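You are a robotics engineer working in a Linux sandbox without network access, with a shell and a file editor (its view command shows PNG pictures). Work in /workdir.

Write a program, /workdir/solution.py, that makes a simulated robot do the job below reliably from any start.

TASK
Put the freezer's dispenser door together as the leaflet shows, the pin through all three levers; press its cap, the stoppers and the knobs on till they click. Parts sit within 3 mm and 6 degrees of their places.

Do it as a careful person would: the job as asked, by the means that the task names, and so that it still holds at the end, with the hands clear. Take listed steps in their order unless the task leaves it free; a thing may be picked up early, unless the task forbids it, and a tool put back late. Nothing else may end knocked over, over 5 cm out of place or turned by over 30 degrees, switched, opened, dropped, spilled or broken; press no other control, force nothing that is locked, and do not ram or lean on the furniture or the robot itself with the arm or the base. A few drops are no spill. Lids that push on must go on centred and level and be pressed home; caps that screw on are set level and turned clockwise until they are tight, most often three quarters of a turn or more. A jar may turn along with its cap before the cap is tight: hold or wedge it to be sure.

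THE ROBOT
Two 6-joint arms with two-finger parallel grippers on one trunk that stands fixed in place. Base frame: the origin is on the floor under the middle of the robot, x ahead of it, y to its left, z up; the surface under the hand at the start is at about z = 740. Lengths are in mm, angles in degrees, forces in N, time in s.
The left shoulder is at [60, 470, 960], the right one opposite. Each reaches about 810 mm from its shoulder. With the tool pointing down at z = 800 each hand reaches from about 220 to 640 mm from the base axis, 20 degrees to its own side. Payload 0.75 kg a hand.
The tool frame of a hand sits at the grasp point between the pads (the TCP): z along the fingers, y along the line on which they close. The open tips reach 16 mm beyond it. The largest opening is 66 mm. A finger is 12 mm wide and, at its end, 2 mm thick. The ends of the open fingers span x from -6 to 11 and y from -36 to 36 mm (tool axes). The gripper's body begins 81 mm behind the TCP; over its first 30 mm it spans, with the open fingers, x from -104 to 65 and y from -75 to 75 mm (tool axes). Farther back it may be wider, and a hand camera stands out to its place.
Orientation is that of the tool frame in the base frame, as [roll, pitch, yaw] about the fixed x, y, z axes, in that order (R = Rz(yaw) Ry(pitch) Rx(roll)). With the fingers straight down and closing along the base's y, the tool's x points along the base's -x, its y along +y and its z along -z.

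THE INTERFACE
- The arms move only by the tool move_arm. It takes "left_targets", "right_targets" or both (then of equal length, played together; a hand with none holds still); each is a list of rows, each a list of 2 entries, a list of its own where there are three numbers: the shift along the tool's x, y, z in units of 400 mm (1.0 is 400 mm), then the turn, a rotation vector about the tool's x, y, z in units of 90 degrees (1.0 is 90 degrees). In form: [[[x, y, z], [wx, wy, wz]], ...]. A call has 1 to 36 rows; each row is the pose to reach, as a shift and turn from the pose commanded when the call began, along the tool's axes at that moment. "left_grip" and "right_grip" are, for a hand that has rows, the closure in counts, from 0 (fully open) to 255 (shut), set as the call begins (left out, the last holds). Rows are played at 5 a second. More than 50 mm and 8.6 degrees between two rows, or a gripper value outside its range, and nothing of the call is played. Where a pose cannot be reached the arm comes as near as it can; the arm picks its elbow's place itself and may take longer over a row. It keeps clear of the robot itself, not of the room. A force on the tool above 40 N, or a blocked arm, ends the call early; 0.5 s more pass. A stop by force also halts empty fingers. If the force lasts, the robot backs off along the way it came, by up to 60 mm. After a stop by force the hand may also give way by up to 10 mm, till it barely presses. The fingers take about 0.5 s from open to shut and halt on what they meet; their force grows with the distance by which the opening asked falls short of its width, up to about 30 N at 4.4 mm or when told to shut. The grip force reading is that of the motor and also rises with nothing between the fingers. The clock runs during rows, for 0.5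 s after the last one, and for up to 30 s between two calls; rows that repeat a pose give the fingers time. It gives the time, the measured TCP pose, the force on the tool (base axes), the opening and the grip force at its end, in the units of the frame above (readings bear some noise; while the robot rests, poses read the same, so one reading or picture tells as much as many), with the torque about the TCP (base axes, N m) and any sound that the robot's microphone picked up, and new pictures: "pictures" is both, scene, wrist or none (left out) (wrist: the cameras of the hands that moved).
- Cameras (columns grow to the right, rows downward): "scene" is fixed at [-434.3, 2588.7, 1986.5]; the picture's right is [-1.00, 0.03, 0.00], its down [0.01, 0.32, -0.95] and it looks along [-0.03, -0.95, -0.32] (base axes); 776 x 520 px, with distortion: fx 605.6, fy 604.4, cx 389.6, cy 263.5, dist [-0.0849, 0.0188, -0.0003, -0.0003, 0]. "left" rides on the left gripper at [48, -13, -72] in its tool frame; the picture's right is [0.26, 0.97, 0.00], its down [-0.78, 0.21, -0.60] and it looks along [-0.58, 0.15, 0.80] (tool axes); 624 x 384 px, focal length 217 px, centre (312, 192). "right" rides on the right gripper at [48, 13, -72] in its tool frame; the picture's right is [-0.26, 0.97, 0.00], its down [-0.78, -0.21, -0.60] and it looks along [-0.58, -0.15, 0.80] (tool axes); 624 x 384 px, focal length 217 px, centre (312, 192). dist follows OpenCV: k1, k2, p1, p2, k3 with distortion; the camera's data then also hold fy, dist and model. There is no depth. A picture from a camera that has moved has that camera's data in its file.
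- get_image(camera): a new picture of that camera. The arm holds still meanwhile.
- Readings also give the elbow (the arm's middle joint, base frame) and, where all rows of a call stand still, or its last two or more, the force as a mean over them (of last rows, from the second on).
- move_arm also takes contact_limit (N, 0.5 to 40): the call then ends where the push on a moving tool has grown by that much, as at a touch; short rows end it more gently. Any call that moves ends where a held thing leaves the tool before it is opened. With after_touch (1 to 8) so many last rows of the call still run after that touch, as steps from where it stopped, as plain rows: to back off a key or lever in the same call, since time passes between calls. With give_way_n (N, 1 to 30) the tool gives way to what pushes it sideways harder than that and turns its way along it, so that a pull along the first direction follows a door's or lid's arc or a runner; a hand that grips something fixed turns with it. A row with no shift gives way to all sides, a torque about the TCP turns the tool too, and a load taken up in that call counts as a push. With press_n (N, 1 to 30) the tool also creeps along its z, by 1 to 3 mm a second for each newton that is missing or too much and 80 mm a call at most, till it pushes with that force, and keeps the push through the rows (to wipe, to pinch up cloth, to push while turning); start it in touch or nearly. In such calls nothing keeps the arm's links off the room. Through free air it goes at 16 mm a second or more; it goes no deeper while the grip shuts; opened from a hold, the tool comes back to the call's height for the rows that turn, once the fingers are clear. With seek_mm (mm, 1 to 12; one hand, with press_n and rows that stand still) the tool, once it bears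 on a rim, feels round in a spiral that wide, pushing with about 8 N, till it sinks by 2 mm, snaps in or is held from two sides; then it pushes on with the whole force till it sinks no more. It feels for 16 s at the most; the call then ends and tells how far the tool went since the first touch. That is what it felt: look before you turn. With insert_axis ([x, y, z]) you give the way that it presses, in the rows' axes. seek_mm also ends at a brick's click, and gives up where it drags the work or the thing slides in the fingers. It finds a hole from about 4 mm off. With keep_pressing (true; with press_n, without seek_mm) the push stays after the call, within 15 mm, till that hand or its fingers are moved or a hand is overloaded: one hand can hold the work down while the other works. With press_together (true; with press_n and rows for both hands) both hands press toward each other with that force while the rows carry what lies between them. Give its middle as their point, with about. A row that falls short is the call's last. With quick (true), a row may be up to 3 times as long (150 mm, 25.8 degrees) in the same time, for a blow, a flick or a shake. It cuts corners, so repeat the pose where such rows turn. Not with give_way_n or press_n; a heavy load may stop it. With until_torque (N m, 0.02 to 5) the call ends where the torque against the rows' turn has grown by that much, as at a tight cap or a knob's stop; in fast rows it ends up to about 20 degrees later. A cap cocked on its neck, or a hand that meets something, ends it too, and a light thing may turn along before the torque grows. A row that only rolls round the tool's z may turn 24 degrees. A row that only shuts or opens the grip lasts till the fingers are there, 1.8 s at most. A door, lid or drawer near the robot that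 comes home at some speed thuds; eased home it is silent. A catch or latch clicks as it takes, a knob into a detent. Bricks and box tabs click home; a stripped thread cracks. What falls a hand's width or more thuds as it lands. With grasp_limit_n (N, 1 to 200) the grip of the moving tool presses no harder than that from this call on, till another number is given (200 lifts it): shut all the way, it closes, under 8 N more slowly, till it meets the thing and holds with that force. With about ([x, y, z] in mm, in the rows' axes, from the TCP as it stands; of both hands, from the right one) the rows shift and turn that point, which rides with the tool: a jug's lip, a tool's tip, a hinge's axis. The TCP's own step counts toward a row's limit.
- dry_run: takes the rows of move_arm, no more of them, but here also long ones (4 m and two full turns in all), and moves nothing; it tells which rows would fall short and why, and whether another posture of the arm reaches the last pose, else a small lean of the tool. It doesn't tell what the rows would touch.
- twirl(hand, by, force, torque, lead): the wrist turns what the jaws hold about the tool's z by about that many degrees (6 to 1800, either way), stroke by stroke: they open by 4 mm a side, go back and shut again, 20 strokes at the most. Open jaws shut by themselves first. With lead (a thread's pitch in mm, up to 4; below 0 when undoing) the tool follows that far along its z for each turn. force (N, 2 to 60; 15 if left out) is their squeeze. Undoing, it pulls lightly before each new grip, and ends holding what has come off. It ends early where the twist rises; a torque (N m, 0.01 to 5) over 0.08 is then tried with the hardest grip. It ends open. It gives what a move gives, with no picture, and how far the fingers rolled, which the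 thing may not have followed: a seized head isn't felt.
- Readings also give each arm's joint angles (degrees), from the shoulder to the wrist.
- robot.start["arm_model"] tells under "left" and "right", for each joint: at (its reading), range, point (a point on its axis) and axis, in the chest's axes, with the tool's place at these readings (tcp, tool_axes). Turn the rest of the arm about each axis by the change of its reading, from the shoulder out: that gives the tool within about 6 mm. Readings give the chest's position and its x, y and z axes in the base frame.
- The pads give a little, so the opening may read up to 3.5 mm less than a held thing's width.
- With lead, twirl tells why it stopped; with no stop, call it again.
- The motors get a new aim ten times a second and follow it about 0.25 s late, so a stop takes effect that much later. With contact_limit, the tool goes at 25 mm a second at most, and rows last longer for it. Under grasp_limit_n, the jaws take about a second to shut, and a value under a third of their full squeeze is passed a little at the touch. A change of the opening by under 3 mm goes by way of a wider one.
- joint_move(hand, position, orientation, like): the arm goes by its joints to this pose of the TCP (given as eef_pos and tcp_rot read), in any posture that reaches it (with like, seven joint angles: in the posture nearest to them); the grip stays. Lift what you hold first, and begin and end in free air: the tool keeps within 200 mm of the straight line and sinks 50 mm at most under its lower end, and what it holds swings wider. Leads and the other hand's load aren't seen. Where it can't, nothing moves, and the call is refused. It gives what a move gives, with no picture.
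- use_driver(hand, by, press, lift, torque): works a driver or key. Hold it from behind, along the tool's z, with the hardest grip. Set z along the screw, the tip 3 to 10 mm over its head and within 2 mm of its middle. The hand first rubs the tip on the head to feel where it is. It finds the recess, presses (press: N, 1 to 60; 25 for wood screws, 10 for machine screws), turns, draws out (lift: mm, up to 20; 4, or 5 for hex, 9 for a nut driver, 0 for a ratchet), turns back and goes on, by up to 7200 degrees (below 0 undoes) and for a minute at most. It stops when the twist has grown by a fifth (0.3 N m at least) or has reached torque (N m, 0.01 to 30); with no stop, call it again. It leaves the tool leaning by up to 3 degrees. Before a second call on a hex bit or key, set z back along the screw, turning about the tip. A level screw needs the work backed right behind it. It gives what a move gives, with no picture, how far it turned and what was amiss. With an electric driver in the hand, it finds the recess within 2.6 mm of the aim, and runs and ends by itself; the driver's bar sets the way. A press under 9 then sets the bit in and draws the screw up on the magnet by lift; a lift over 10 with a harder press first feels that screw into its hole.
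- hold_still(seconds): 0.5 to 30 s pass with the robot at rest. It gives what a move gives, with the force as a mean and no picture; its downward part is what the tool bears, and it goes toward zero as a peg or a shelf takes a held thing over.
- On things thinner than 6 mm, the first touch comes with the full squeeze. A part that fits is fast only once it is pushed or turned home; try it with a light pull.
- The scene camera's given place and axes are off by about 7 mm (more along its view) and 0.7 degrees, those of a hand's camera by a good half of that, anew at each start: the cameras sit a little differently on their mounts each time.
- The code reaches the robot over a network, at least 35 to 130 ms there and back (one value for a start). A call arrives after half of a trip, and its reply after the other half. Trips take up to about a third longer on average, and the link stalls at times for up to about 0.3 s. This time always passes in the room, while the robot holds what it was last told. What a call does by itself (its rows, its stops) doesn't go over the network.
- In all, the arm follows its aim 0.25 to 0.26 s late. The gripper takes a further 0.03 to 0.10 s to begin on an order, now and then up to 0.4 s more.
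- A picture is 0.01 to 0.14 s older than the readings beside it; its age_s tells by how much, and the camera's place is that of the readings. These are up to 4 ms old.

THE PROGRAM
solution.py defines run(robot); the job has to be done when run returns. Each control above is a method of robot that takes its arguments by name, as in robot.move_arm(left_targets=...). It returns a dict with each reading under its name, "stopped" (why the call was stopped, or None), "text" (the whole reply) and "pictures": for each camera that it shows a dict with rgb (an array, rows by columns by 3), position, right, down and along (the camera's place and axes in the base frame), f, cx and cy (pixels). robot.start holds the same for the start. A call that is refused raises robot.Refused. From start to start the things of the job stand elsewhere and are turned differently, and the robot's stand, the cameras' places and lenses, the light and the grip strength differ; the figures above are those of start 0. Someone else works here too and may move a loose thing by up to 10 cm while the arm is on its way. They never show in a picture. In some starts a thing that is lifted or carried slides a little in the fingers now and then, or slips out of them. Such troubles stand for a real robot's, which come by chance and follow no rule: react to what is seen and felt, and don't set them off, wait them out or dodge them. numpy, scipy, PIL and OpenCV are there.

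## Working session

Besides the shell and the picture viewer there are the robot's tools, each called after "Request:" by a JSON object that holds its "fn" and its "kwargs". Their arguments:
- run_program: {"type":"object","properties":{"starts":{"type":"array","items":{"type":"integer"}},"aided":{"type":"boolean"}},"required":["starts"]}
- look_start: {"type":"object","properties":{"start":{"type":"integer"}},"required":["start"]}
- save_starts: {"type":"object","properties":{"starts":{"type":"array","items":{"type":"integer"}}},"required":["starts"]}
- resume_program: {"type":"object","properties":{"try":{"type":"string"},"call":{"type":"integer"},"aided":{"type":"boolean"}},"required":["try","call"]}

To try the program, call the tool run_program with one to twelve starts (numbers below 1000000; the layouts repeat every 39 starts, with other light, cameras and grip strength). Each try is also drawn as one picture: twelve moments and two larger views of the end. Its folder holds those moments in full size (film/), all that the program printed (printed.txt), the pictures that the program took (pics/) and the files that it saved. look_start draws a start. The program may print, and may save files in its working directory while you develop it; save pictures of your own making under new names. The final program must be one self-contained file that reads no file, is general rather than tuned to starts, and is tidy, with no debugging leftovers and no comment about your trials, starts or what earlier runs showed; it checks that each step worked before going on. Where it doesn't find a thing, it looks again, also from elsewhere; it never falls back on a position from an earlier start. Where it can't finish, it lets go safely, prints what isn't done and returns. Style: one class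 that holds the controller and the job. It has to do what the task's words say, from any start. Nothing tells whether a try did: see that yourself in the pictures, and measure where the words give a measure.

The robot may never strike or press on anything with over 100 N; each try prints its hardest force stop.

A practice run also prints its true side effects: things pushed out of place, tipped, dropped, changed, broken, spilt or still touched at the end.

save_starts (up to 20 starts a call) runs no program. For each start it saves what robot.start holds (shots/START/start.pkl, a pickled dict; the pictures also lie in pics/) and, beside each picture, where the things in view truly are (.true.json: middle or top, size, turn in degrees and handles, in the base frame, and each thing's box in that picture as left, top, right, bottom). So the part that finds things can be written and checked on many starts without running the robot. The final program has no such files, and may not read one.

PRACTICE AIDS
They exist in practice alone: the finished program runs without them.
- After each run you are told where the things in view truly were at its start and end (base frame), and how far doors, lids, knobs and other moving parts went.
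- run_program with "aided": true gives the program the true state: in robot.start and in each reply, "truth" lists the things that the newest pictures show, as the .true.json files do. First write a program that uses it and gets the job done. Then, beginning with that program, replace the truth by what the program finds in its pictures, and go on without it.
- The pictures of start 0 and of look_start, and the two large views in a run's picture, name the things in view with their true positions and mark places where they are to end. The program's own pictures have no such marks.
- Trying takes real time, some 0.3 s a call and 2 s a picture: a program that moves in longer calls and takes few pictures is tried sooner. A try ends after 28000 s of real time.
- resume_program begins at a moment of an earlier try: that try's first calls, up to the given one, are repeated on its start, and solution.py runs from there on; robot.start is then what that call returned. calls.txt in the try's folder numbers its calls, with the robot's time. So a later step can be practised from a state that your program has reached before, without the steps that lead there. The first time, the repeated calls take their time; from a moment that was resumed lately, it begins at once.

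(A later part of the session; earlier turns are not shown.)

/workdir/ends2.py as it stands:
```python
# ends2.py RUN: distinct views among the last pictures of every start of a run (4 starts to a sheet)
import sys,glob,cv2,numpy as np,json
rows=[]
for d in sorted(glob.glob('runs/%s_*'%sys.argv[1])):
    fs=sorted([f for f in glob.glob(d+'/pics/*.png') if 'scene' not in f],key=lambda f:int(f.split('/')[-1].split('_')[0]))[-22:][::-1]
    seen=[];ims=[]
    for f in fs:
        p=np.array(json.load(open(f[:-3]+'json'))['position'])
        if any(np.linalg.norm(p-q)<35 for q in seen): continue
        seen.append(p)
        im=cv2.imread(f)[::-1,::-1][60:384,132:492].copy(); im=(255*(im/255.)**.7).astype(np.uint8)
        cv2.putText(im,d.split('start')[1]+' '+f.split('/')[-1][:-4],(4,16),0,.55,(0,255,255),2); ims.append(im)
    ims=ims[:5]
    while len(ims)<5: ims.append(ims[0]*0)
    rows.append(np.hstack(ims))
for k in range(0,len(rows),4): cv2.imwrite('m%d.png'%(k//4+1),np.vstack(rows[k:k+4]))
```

View /workdir/m1.png

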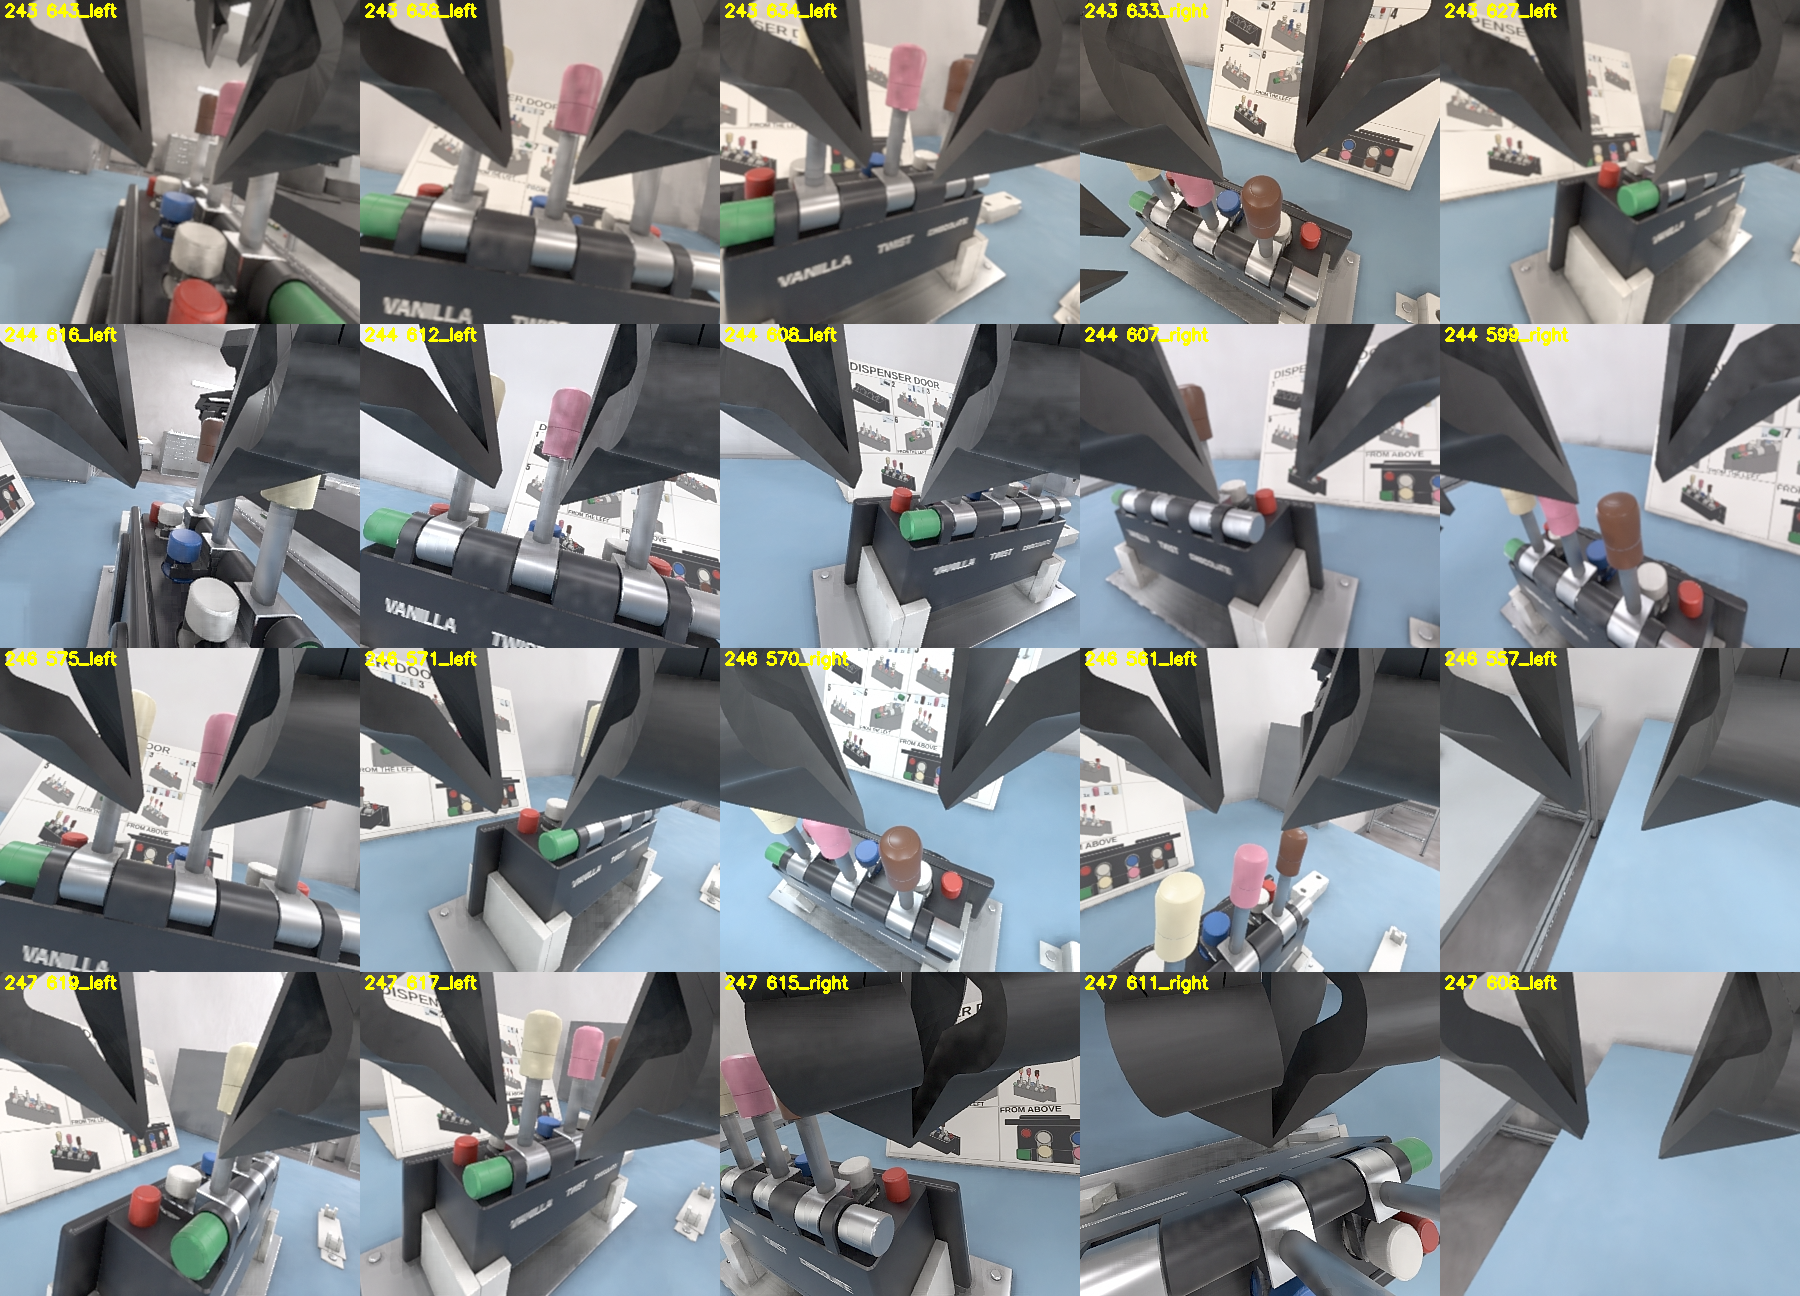

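View /workdir/m2.png

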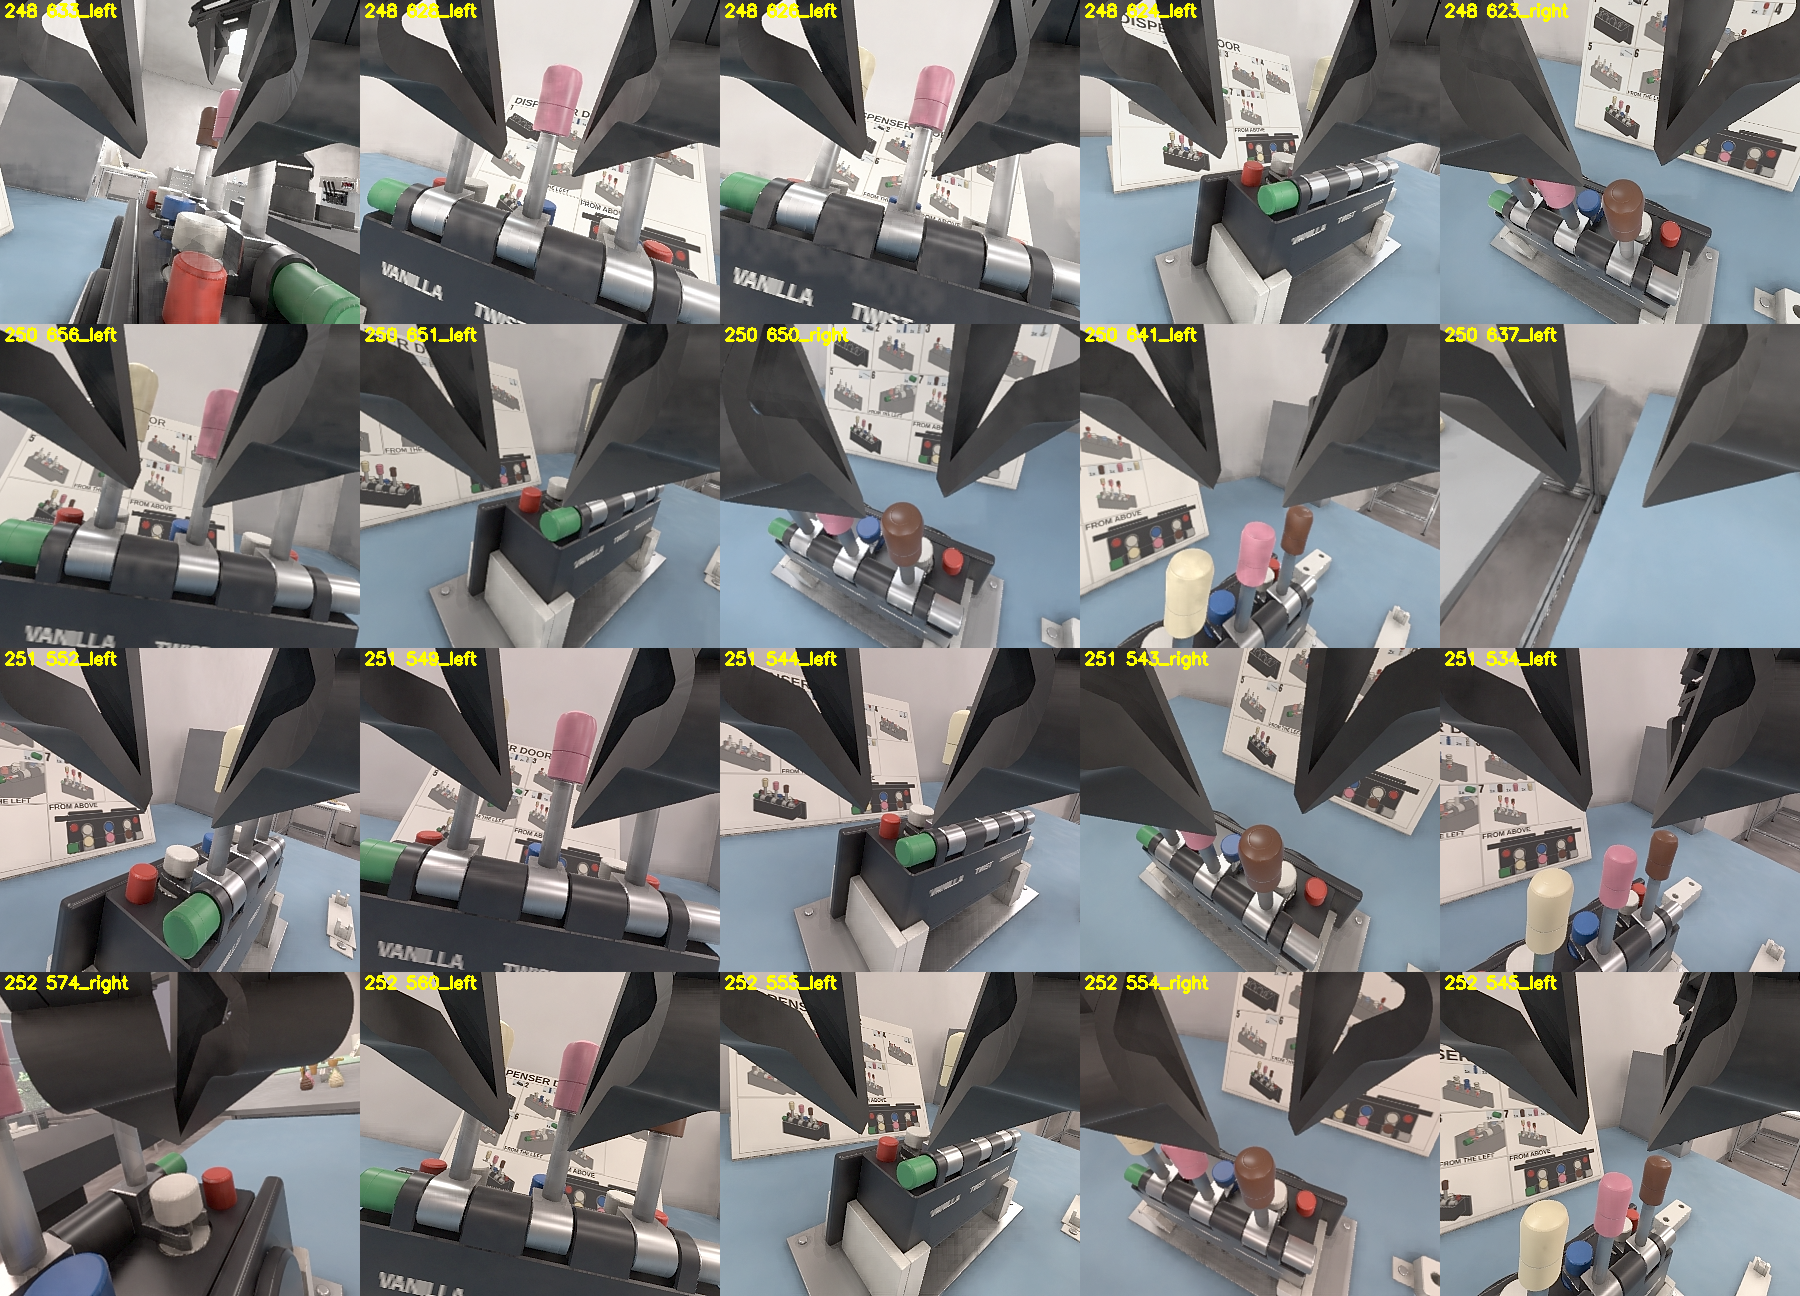

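Request:
{"fn": "run_program", "kwargs": {"starts": [254,255,256,257,258,259,261,263]}}

```text
start 254: the program ran to its end; ended at 988 s after 573 calls; force stops 0; side effects: none; picture: runs/036_start254/film.png
truly, at the start (base frame, mm): draw valve middle [549.0, 221.0, 784.0], turned -174.0 degrees; draw lever middle [515.0, 366.0, 785.0], turned -12.0 degrees; twist valve middle [337.0, 98.0, 784.0], turned 163.0 degrees; draw lever middle [451.0, 271.0, 785.0], turned -157.0 degrees; draw valve middle [612.0, -16.0, 784.0], turned 136.0 degrees; draw lever middle [667.0, 385.0, 785.0], turned -38.0 degrees; pivot pin middle [346.0, -226.0, 762.0], turned 0.0 degrees; lever knob middle [583.0, -216.0, 761.0], turned 135.0 degrees; lever knob middle [555.0, -277.0, 761.0], turned 175.0 degrees; lever knob middle [585.0, -346.0, 761.0], turned 121.0 degrees; prime stopper middle [763.0, -270.0, 764.0], turned -117.0 degrees; prime stopper middle [443.0, -303.0, 764.0], turned 62.0 degrees; pin cap middle [626.0, 189.0, 752.0], turned 16.0 degrees; dispenser door middle [469.0, 0.0, 809.0], turned -90.0 degrees
truly, at the end (base frame, mm): draw valve middle [470.0, 55.0, 828.0], turned 179.0 degrees; draw lever middle [452.0, 0.0, 891.0], turned -90.0 degrees; twist valve middle [470.0, 1.0, 828.0], turned 164.0 degrees; draw lever middle [452.0, -55.0, 891.0], turned -90.0 degrees; draw valve middle [470.0, -55.0, 828.0], turned -134.0 degrees; draw lever middle [451.0, 55.0, 891.0], turned -90.0 degrees; pivot pin middle [436.0, -5.0, 857.0], turned 0.0 degrees; lever knob middle [443.0, 55.0, 942.0], turned 154.0 degrees; lever knob middle [444.0, 0.0, 942.0], turned -159.0 degrees; prime stopper middle [478.0, -84.0, 840.0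], turned -5.0 degrees; prime stopper middle [478.0, 84.0, 840.0], turned -139.0 degrees; pin cap middle [436.0, 90.0, 857.0], turned -180.0 degrees
cap: the part isn't where it was
The door is put together.

start 255: the program ran to its end; ended at 1008 s after 560 calls; force stops 0; side effects: none; picture: runs/036_start255/film.png
truly, at the start (base frame, mm): twist valve middle [632.0, 27.0, 784.0], turned 63.0 degrees; draw valve middle [474.0, 224.0, 784.0], turned -108.0 degrees; draw lever middle [288.0, 243.0, 785.0], turned -71.0 degrees; pivot pin middle [346.0, -326.0, 762.0], turned 0.0 degrees; lever knob middle [434.0, -326.0, 761.0], turned -96.0 degrees; lever knob middle [624.0, -73.0, 761.0], turned -44.0 degrees; lever knob middle [557.0, -286.0, 761.0], turned 109.0 degrees; prime stopper middle [629.0, -224.0, 764.0], turned 86.0 degrees; prime stopper middle [653.0, -395.0, 764.0], turned -6.0 degrees; pin cap middle [301.0, 15.0, 752.0], turned 69.0 degrees; dispenser door middle [469.0, -100.0, 809.0], turned -90.0 degrees
truly, at the end (base frame, mm): draw valve middle [470.0, -45.0, 828.0], turned -35.0 degrees; draw lever middle [451.0, -99.0, 891.0], turned -90.0 degrees; twist valve middle [470.0, -100.0, 828.0], turned 38.0 degrees; draw lever middle [452.0, -45.0, 891.0], turned -90.0 degrees; draw valve middle [470.0, -155.0, 828.0], turned -172.0 degrees; draw lever middle [452.0, -155.0, 891.0], turned -90.0 degrees; pivot pin middle [436.0, -105.0, 857.0], turned 0.0 degrees; lever knob middle [444.0, -45.0, 942.0], turned -73.0 degrees; prime stopper middle [478.0, -184.0, 840.0], turned 133.0 degrees; prime stopper middle [478.0, -16.0, 840.0], turned 59.0 degrees; pin cap middle [436.0, -10.0, 857.0], turned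 -180.0 degrees; dispenser door middle [469.0, -100.0, 809.0], turned -90.0 degrees
The door is put together.

start 256: the program ran to its end; ended at 1046 s after 590 calls; force stops 0; side effects: none; picture: runs/036_start256/film.png
truly, at the start (base frame, mm): draw valve middle [308.0, 209.0, 784.0], turned -26.0 degrees; draw lever middle [243.0, 16.0, 785.0], turned -73.0 degrees; twist valve middle [272.0, 392.0, 784.0], turned -82.0 degrees; draw lever middle [608.0, 190.0, 785.0], turned -3.0 degrees; draw valve middle [569.0, 252.0, 784.0], turned 20.0 degrees; draw lever middle [522.0, 13.0, 785.0], turned -160.0 degrees; pivot pin middle [295.0, -176.0, 762.0], turned 0.0 degrees; lever knob middle [513.0, -192.0, 761.0], turned -85.0 degrees; lever knob middle [578.0, 127.0, 761.0], turned 104.0 degrees; lever knob middle [618.0, -270.0, 761.0], turned 138.0 degrees; prime stopper middle [378.0, -182.0, 764.0], turned 167.0 degrees; prime stopper middle [597.0, -146.0, 764.0], turned -152.0 degrees; pin cap middle [412.0, 249.0, 752.0], turned 35.0 degrees; dispenser door middle [419.0, 50.0, 809.0], turned -90.0 degrees
truly, at the end (base frame, mm): draw valve middle [421.0, -5.0, 828.0], turned -42.0 degrees; draw lever middle [402.0, -4.0, 891.0], turned -90.0 degrees; twist valve middle [421.0, 50.0, 828.0], turned -131.0 degrees; draw lever middle [402.0, 51.0, 891.0], turned -90.0 degrees; draw valve middle [421.0, 106.0, 828.0], turned 11.0 degrees; draw lever middle [402.0, 105.0, 891.0], turned -90.0 degrees; pivot pin middle [386.0, 46.0, 857.0], turned 0.0 degrees; lever knob middle [394.0, 105.0, 942.0], turned -85.0 degrees; lever knob middle [394.0, 51.0, 942.0], turned 85.0 degrees; lever knob middle [394.0, -4.0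, 942.0], turned 171.0 degrees; prime stopper middle [428.0, 135.0, 840.0], turned 96.0 degrees; prime stopper middle [429.0, -33.0, 840.0], turned -57.0 degrees; pin cap middle [386.0, 141.0, 857.0], turned -180.0 degrees; ring binder middle [720.0, -530.0, 899.0], turned -90.0 degrees
The door is put together.

start 257: the program ran to its end; ended at 950 s after 519 calls; force stops 0; side effects: none; picture: runs/036_start257/film.png
truly, at the start (base frame, mm): draw valve middle [559.0, 287.0, 784.0], turned -97.0 degrees; draw lever middle [348.0, 86.0, 785.0], turned 147.0 degrees; twist valve middle [294.0, 183.0, 784.0], turned 108.0 degrees; draw lever middle [343.0, 207.0, 785.0], turned -1.0 degrees; draw valve middle [576.0, 26.0, 784.0], turned 66.0 degrees; draw lever middle [513.0, 157.0, 785.0], turned 18.0 degrees; pivot pin middle [345.0, -326.0, 762.0], turned 0.0 degrees; lever knob middle [587.0, -192.0, 761.0], turned -105.0 degrees; lever knob middle [614.0, -29.0, 761.0], turned 27.0 degrees; lever knob middle [415.0, -363.0, 761.0], turned 156.0 degrees; prime stopper middle [326.0, -159.0, 764.0], turned -96.0 degrees; prime stopper middle [423.0, -490.0, 764.0], turned -72.0 degrees; pin cap middle [484.0, 88.0, 752.0], turned -133.0 degrees; dispenser door middle [469.0, -100.0, 809.0], turned -90.0 degrees
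truly, at the end (base frame, mm): draw valve middle [470.0, -45.0, 828.0], turned -145.0 degrees; draw lever middle [451.0, -100.0, 891.0], turned -90.0 degrees; twist valve middle [470.0, -100.0, 828.0], turned 98.0 degrees; draw lever middle [452.0, -154.0, 891.0], turned -90.0 degrees; draw valve middle [470.0, -155.0, 828.0], turned 67.0 degrees; draw lever middle [451.0, -45.0, 891.0], turned -89.0 degrees; pivot pin middle [436.0, -105.0, 857.0], turned 0.0 degrees; lever knob middle [443.0, -45.0, 942.0], turned -100.0 degrees; lever knob middle [443.0, -100.0, 942.0], turned -55.0 degrees; lever knob middle [444.0, -154.0, 942.0], turned -179.0 degrees; prime stopper middle [478.0, -16.0, 840.0], turned -55.0 degrees; prime stopper middle [478.0, -184.0, 840.0], turned -145.0 degrees; pin cap middle [436.0, -10.0, 857.0], turned 0.0 degrees; dispenser door middle [469.0, -100.0, 809.0], turned -90.0 degrees
The door is put together.

start 258: the program ran to its end; ended at 977 s after 540 calls; force stops 0; side effects: none; picture: runs/036_start258/film.png
truly, at the start (base frame, mm): draw valve middle [570.0, 220.0, 784.0], turned -66.0 degrees; draw lever middle [250.0, 184.0, 785.0], turned 8.0 degrees; twist valve middle [334.0, 153.0, 784.0], turned 160.0 degrees; draw lever middle [560.0, 98.0, 785.0], turned 124.0 degrees; draw valve middle [342.0, 47.0, 784.0], turned 55.0 degrees; draw lever middle [426.0, 379.0, 785.0], turned 135.0 degrees; pivot pin middle [295.0, -276.0, 762.0], turned 0.0 degrees; lever knob middle [358.0, -288.0, 761.0], turned -80.0 degrees; lever knob middle [520.0, -272.0, 761.0], turned 67.0 degrees; lever knob middle [551.0, -177.0, 761.0], turned -35.0 degrees; prime stopper middle [392.0, -376.0,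 764.0], turned 57.0 degrees; pin cap middle [318.0, 262.0, 752.0], turned 59.0 degrees; dispenser door middle [419.0, -50.0, 809.0], turned -90.0 degrees; leaflet middle [736.0, -131.0, 873.0], turned -83.0 degrees
truly, at the end (base frame, mm): draw valve middle [420.0, 5.0, 828.0], turned -105.0 degrees; draw lever middle [402.0, 6.0, 891.0], turned -89.0 degrees; twist valve middle [420.0, -50.0, 828.0], turned 144.0 degrees; draw lever middle [403.0, -105.0, 891.0], turned -90.0 degrees; draw valve middle [420.0, -105.0, 828.0], turned 79.0 degrees; draw lever middle [402.0, -49.0, 891.0], turned -90.0 degrees; pivot pin middle [386.0, -54.0, 857.0], turned 0.0 degrees; lever knob middle [394.0, 6.0, 942.0], turned -53.0 degrees; lever knob middle [394.0, -49.0, 942.0], turned 89.0 degrees; prime stopper middle [428.0, 34.0, 840.0], turned 6.0 degrees; prime stopper middle [428.0, -134.0, 840.0], turned -23.0 degrees; pin cap middle [386.0, 41.0, 857.0], turned -180.0 degrees; ring binder middle [720.0, -630.0, 899.0], turned -90.0 degrees
The door is put together.

start 259: the program ran to its end; ended at 1356 s after 687 calls; force stops 0; side effects: none; picture: runs/036_start259/film.png
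truly, at the start (base frame, mm): draw valve middle [317.0, 373.0, 784.0], turned -57.0 degrees; draw lever middle [443.0, 256.0, 785.0], turned 42.0 degrees; twist valve middle [317.0, 54.0, 784.0], turned 0.0 degrees; draw lever middle [501.0, 402.0, 785.0], turned -71.0 degrees; draw valve middle [519.0, 196.0, 784.0], turned 1.0 degrees; draw lever middle [506.0, 93.0, 785.0], turned 146.0 degrees; pivot pin middle [345.0, -326.0, 762.0], turned 0.0 degrees; lever knob middle [615.0, -265.0, 761.0], turned 51.0 degrees; lever knob middle [375.0, -140.0, 761.0], turned -7.0 degrees; lever knob middle [576.0, -156.0, 761.0], turned 16.0 degrees; prime stopper middle [566.0, -41.0, 764.0], turned 60.0 degrees; prime stopper middle [736.0, -382.0, 764.0], turned 148.0 degrees; pin cap middle [432.0, 99.0, 752.0], turned 138.0 degrees; dispenser door middle [469.0, -100.0, 809.0], turned -90.0 degrees
truly, at the end (base frame, mm): draw valve middle [469.0, -46.0, 828.0], turned -168.0 degrees; draw lever middle [452.0, -156.0, 891.0], turned -90.0 degrees; twist valve middle [470.0, -100.0, 828.0], turned -24.0 degrees; draw lever middle [451.0, -45.0, 891.0], turned -90.0 degrees; draw valve middle [470.0, -156.0, 828.0], turned 82.0 degrees; draw lever middle [452.0, -101.0, 891.0], turned -90.0 degrees; pivot pin middle [436.0, -105.0, 857.0], turned 0.0 degrees; lever knob middle [443.0, -45.0, 942.0], turned 79.0 degrees; lever knob middle [444.0, -101.0, 942.0], turned 18.0 degrees; lever knob middle [444.0, -156.0, 942.0], turned -64.0 degrees; prime stopper middle [478.0, -184.0, 840.0], turned -97.0 degrees; prime stopper middle [478.0, -16.0, 840.0], turned -147.0 degrees; pin cap middle [436.0, -10.0, 857.0], turned 0.0 degrees; dispenser door middle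 [469.0, -100.0, 809.0], turned -90.0 degrees
left valve: the part slipped out of the fingers
The door is put together.

start 261: the program ran to its end; ended at 1025 s after 566 calls; force stops 0; side effects: none; picture: runs/036_start261/film.png
truly, at the start (base frame, mm): draw valve middle [496.0, 391.0, 784.0], turned 72.0 degrees; draw lever middle [282.0, -23.0, 785.0], turned 151.0 degrees; twist valve middle [459.0, 129.0, 784.0], turned -149.0 degrees; draw lever middle [468.0, 274.0, 785.0], turned -32.0 degrees; draw valve middle [640.0, 230.0, 784.0], turned -2.0 degrees; draw lever middle [606.0, -8.0, 785.0], turned -150.0 degrees; pivot pin middle [345.0, -326.0, 762.0], turned 0.0 degrees; lever knob middle [577.0, -124.0, 761.0], turned 134.0 degrees; lever knob middle [444.0, -423.0, 761.0], turned -83.0 degrees; lever knob middle [335.0, -113.0, 761.0], turned -156.0 degrees; prime stopper middle [396.0, -463.0, 764.0], turned -51.0 degrees; prime stopper middle [404.0, -346.0, 764.0], turned 180.0 degrees; pin cap middle [373.0, -165.0, 752.0], turned -82.0 degrees; dispenser door middle [469.0, -100.0, 809.0], turned -90.0 degrees
truly, at the end (base frame, mm): draw valve middle [470.0, -155.0, 828.0], turned -7.0 degrees; draw lever middle [451.0, -100.0, 891.0], turned -90.0 degrees; twist valve middle [470.0, -100.0, 828.0], turned -91.0 degrees; draw lever middle [452.0, -45.0, 891.0], turned -90.0 degrees; draw valve middle [469.0, -45.0, 828.0], turned -41.0 degrees; draw lever middle [452.0, -155.0, 891.0], turned -90.0 degrees; pivot pin middle [436.0, -104.0, 857.0], turned 0.0 degrees; lever knob middle [444.0, -45.0, 942.0], turned 116.0 degrees; prime stopper middle [478.0, -184.0, 840.0], turned 27.0 degrees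; prime stopper middle [478.0, -16.0, 840.0], turned -107.0 degrees; pin cap middle [435.0, -9.0, 858.0], turned 0.0 degrees; dispenser door middle [469.0, -100.0, 809.0], turned -90.0 degrees
The door is put together.

start 263: the program ran to its end; ended at 941 s after 529 calls; force stops 0; side effects: none; picture: runs/036_start263/film.png
truly, at the start (base frame, mm): draw valve middle [620.0, 202.0, 784.0], turned -146.0 degrees; draw lever middle [752.0, 212.0, 785.0], turned -60.0 degrees; twist valve middle [619.0, 289.0, 784.0], turned -136.0 degrees; draw lever middle [583.0, 114.0, 785.0], turned 94.0 degrees; draw valve middle [596.0, -48.0, 784.0], turned 105.0 degrees; draw lever middle [353.0, 61.0, 785.0], turned 113.0 degrees; pivot pin middle [345.0, -326.0, 762.0], turned 0.0 degrees; lever knob middle [290.0, -431.0, 761.0], turned 99.0 degrees; lever knob middle [408.0, -522.0, 761.0], turned 9.0 degrees; lever knob middle [605.0, -97.0, 761.0], turned -166.0 degrees; prime stopper middle [585.0, -203.0, 764.0], turned 110.0 degrees; prime stopper middle [581.0, -273.0, 764.0], turned 4.0 degrees; pin cap middle [367.0, 268.0, 752.0], turned -110.0 degrees; dispenser door middle [469.0, -100.0, 809.0], turned -90.0 degrees
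truly, at the end (base frame, mm): draw valve middle [470.0, -45.0, 828.0], turned 166.0 degrees; draw lever middle [451.0, -99.0, 891.0], turned -90.0 degrees; twist valve middle [470.0, -100.0, 828.0], turned -161.0 degrees; draw lever middle [451.0, -154.0, 891.0], turned -90.0 degrees; draw valve middle [470.0, -154.0, 828.0], turned 129.0 degrees; draw lever middle [451.0, -45.0, 891.0], turned -90.0 degrees; pivot pin middle [435.0, -104.0, 857.0], turned 0.0 degrees; lever knob middle [443.0, -45.0, 942.0], turned 72.0 degrees; lever knob middle [443.0, -99.0, 942.0], turned 66.0 degrees; lever knob middle [443.0, -154.0, 942.0], turned -174.0 degrees; prime stopper middle [478.0, -184.0, 840.0], turned 14.0 degrees; prime stopper middle [478.0, -16.0, 840.0], turned 52.0 degrees; pin cap middle [435.0, -9.0, 857.0], turned 0.0 degrees; dispenser door middle [469.0, -100.0, 809.0], turned -90.0 degrees
The door is put together.
```

```bash
cd /workdir && python ends2.py 036
```

```text
(no output)
```

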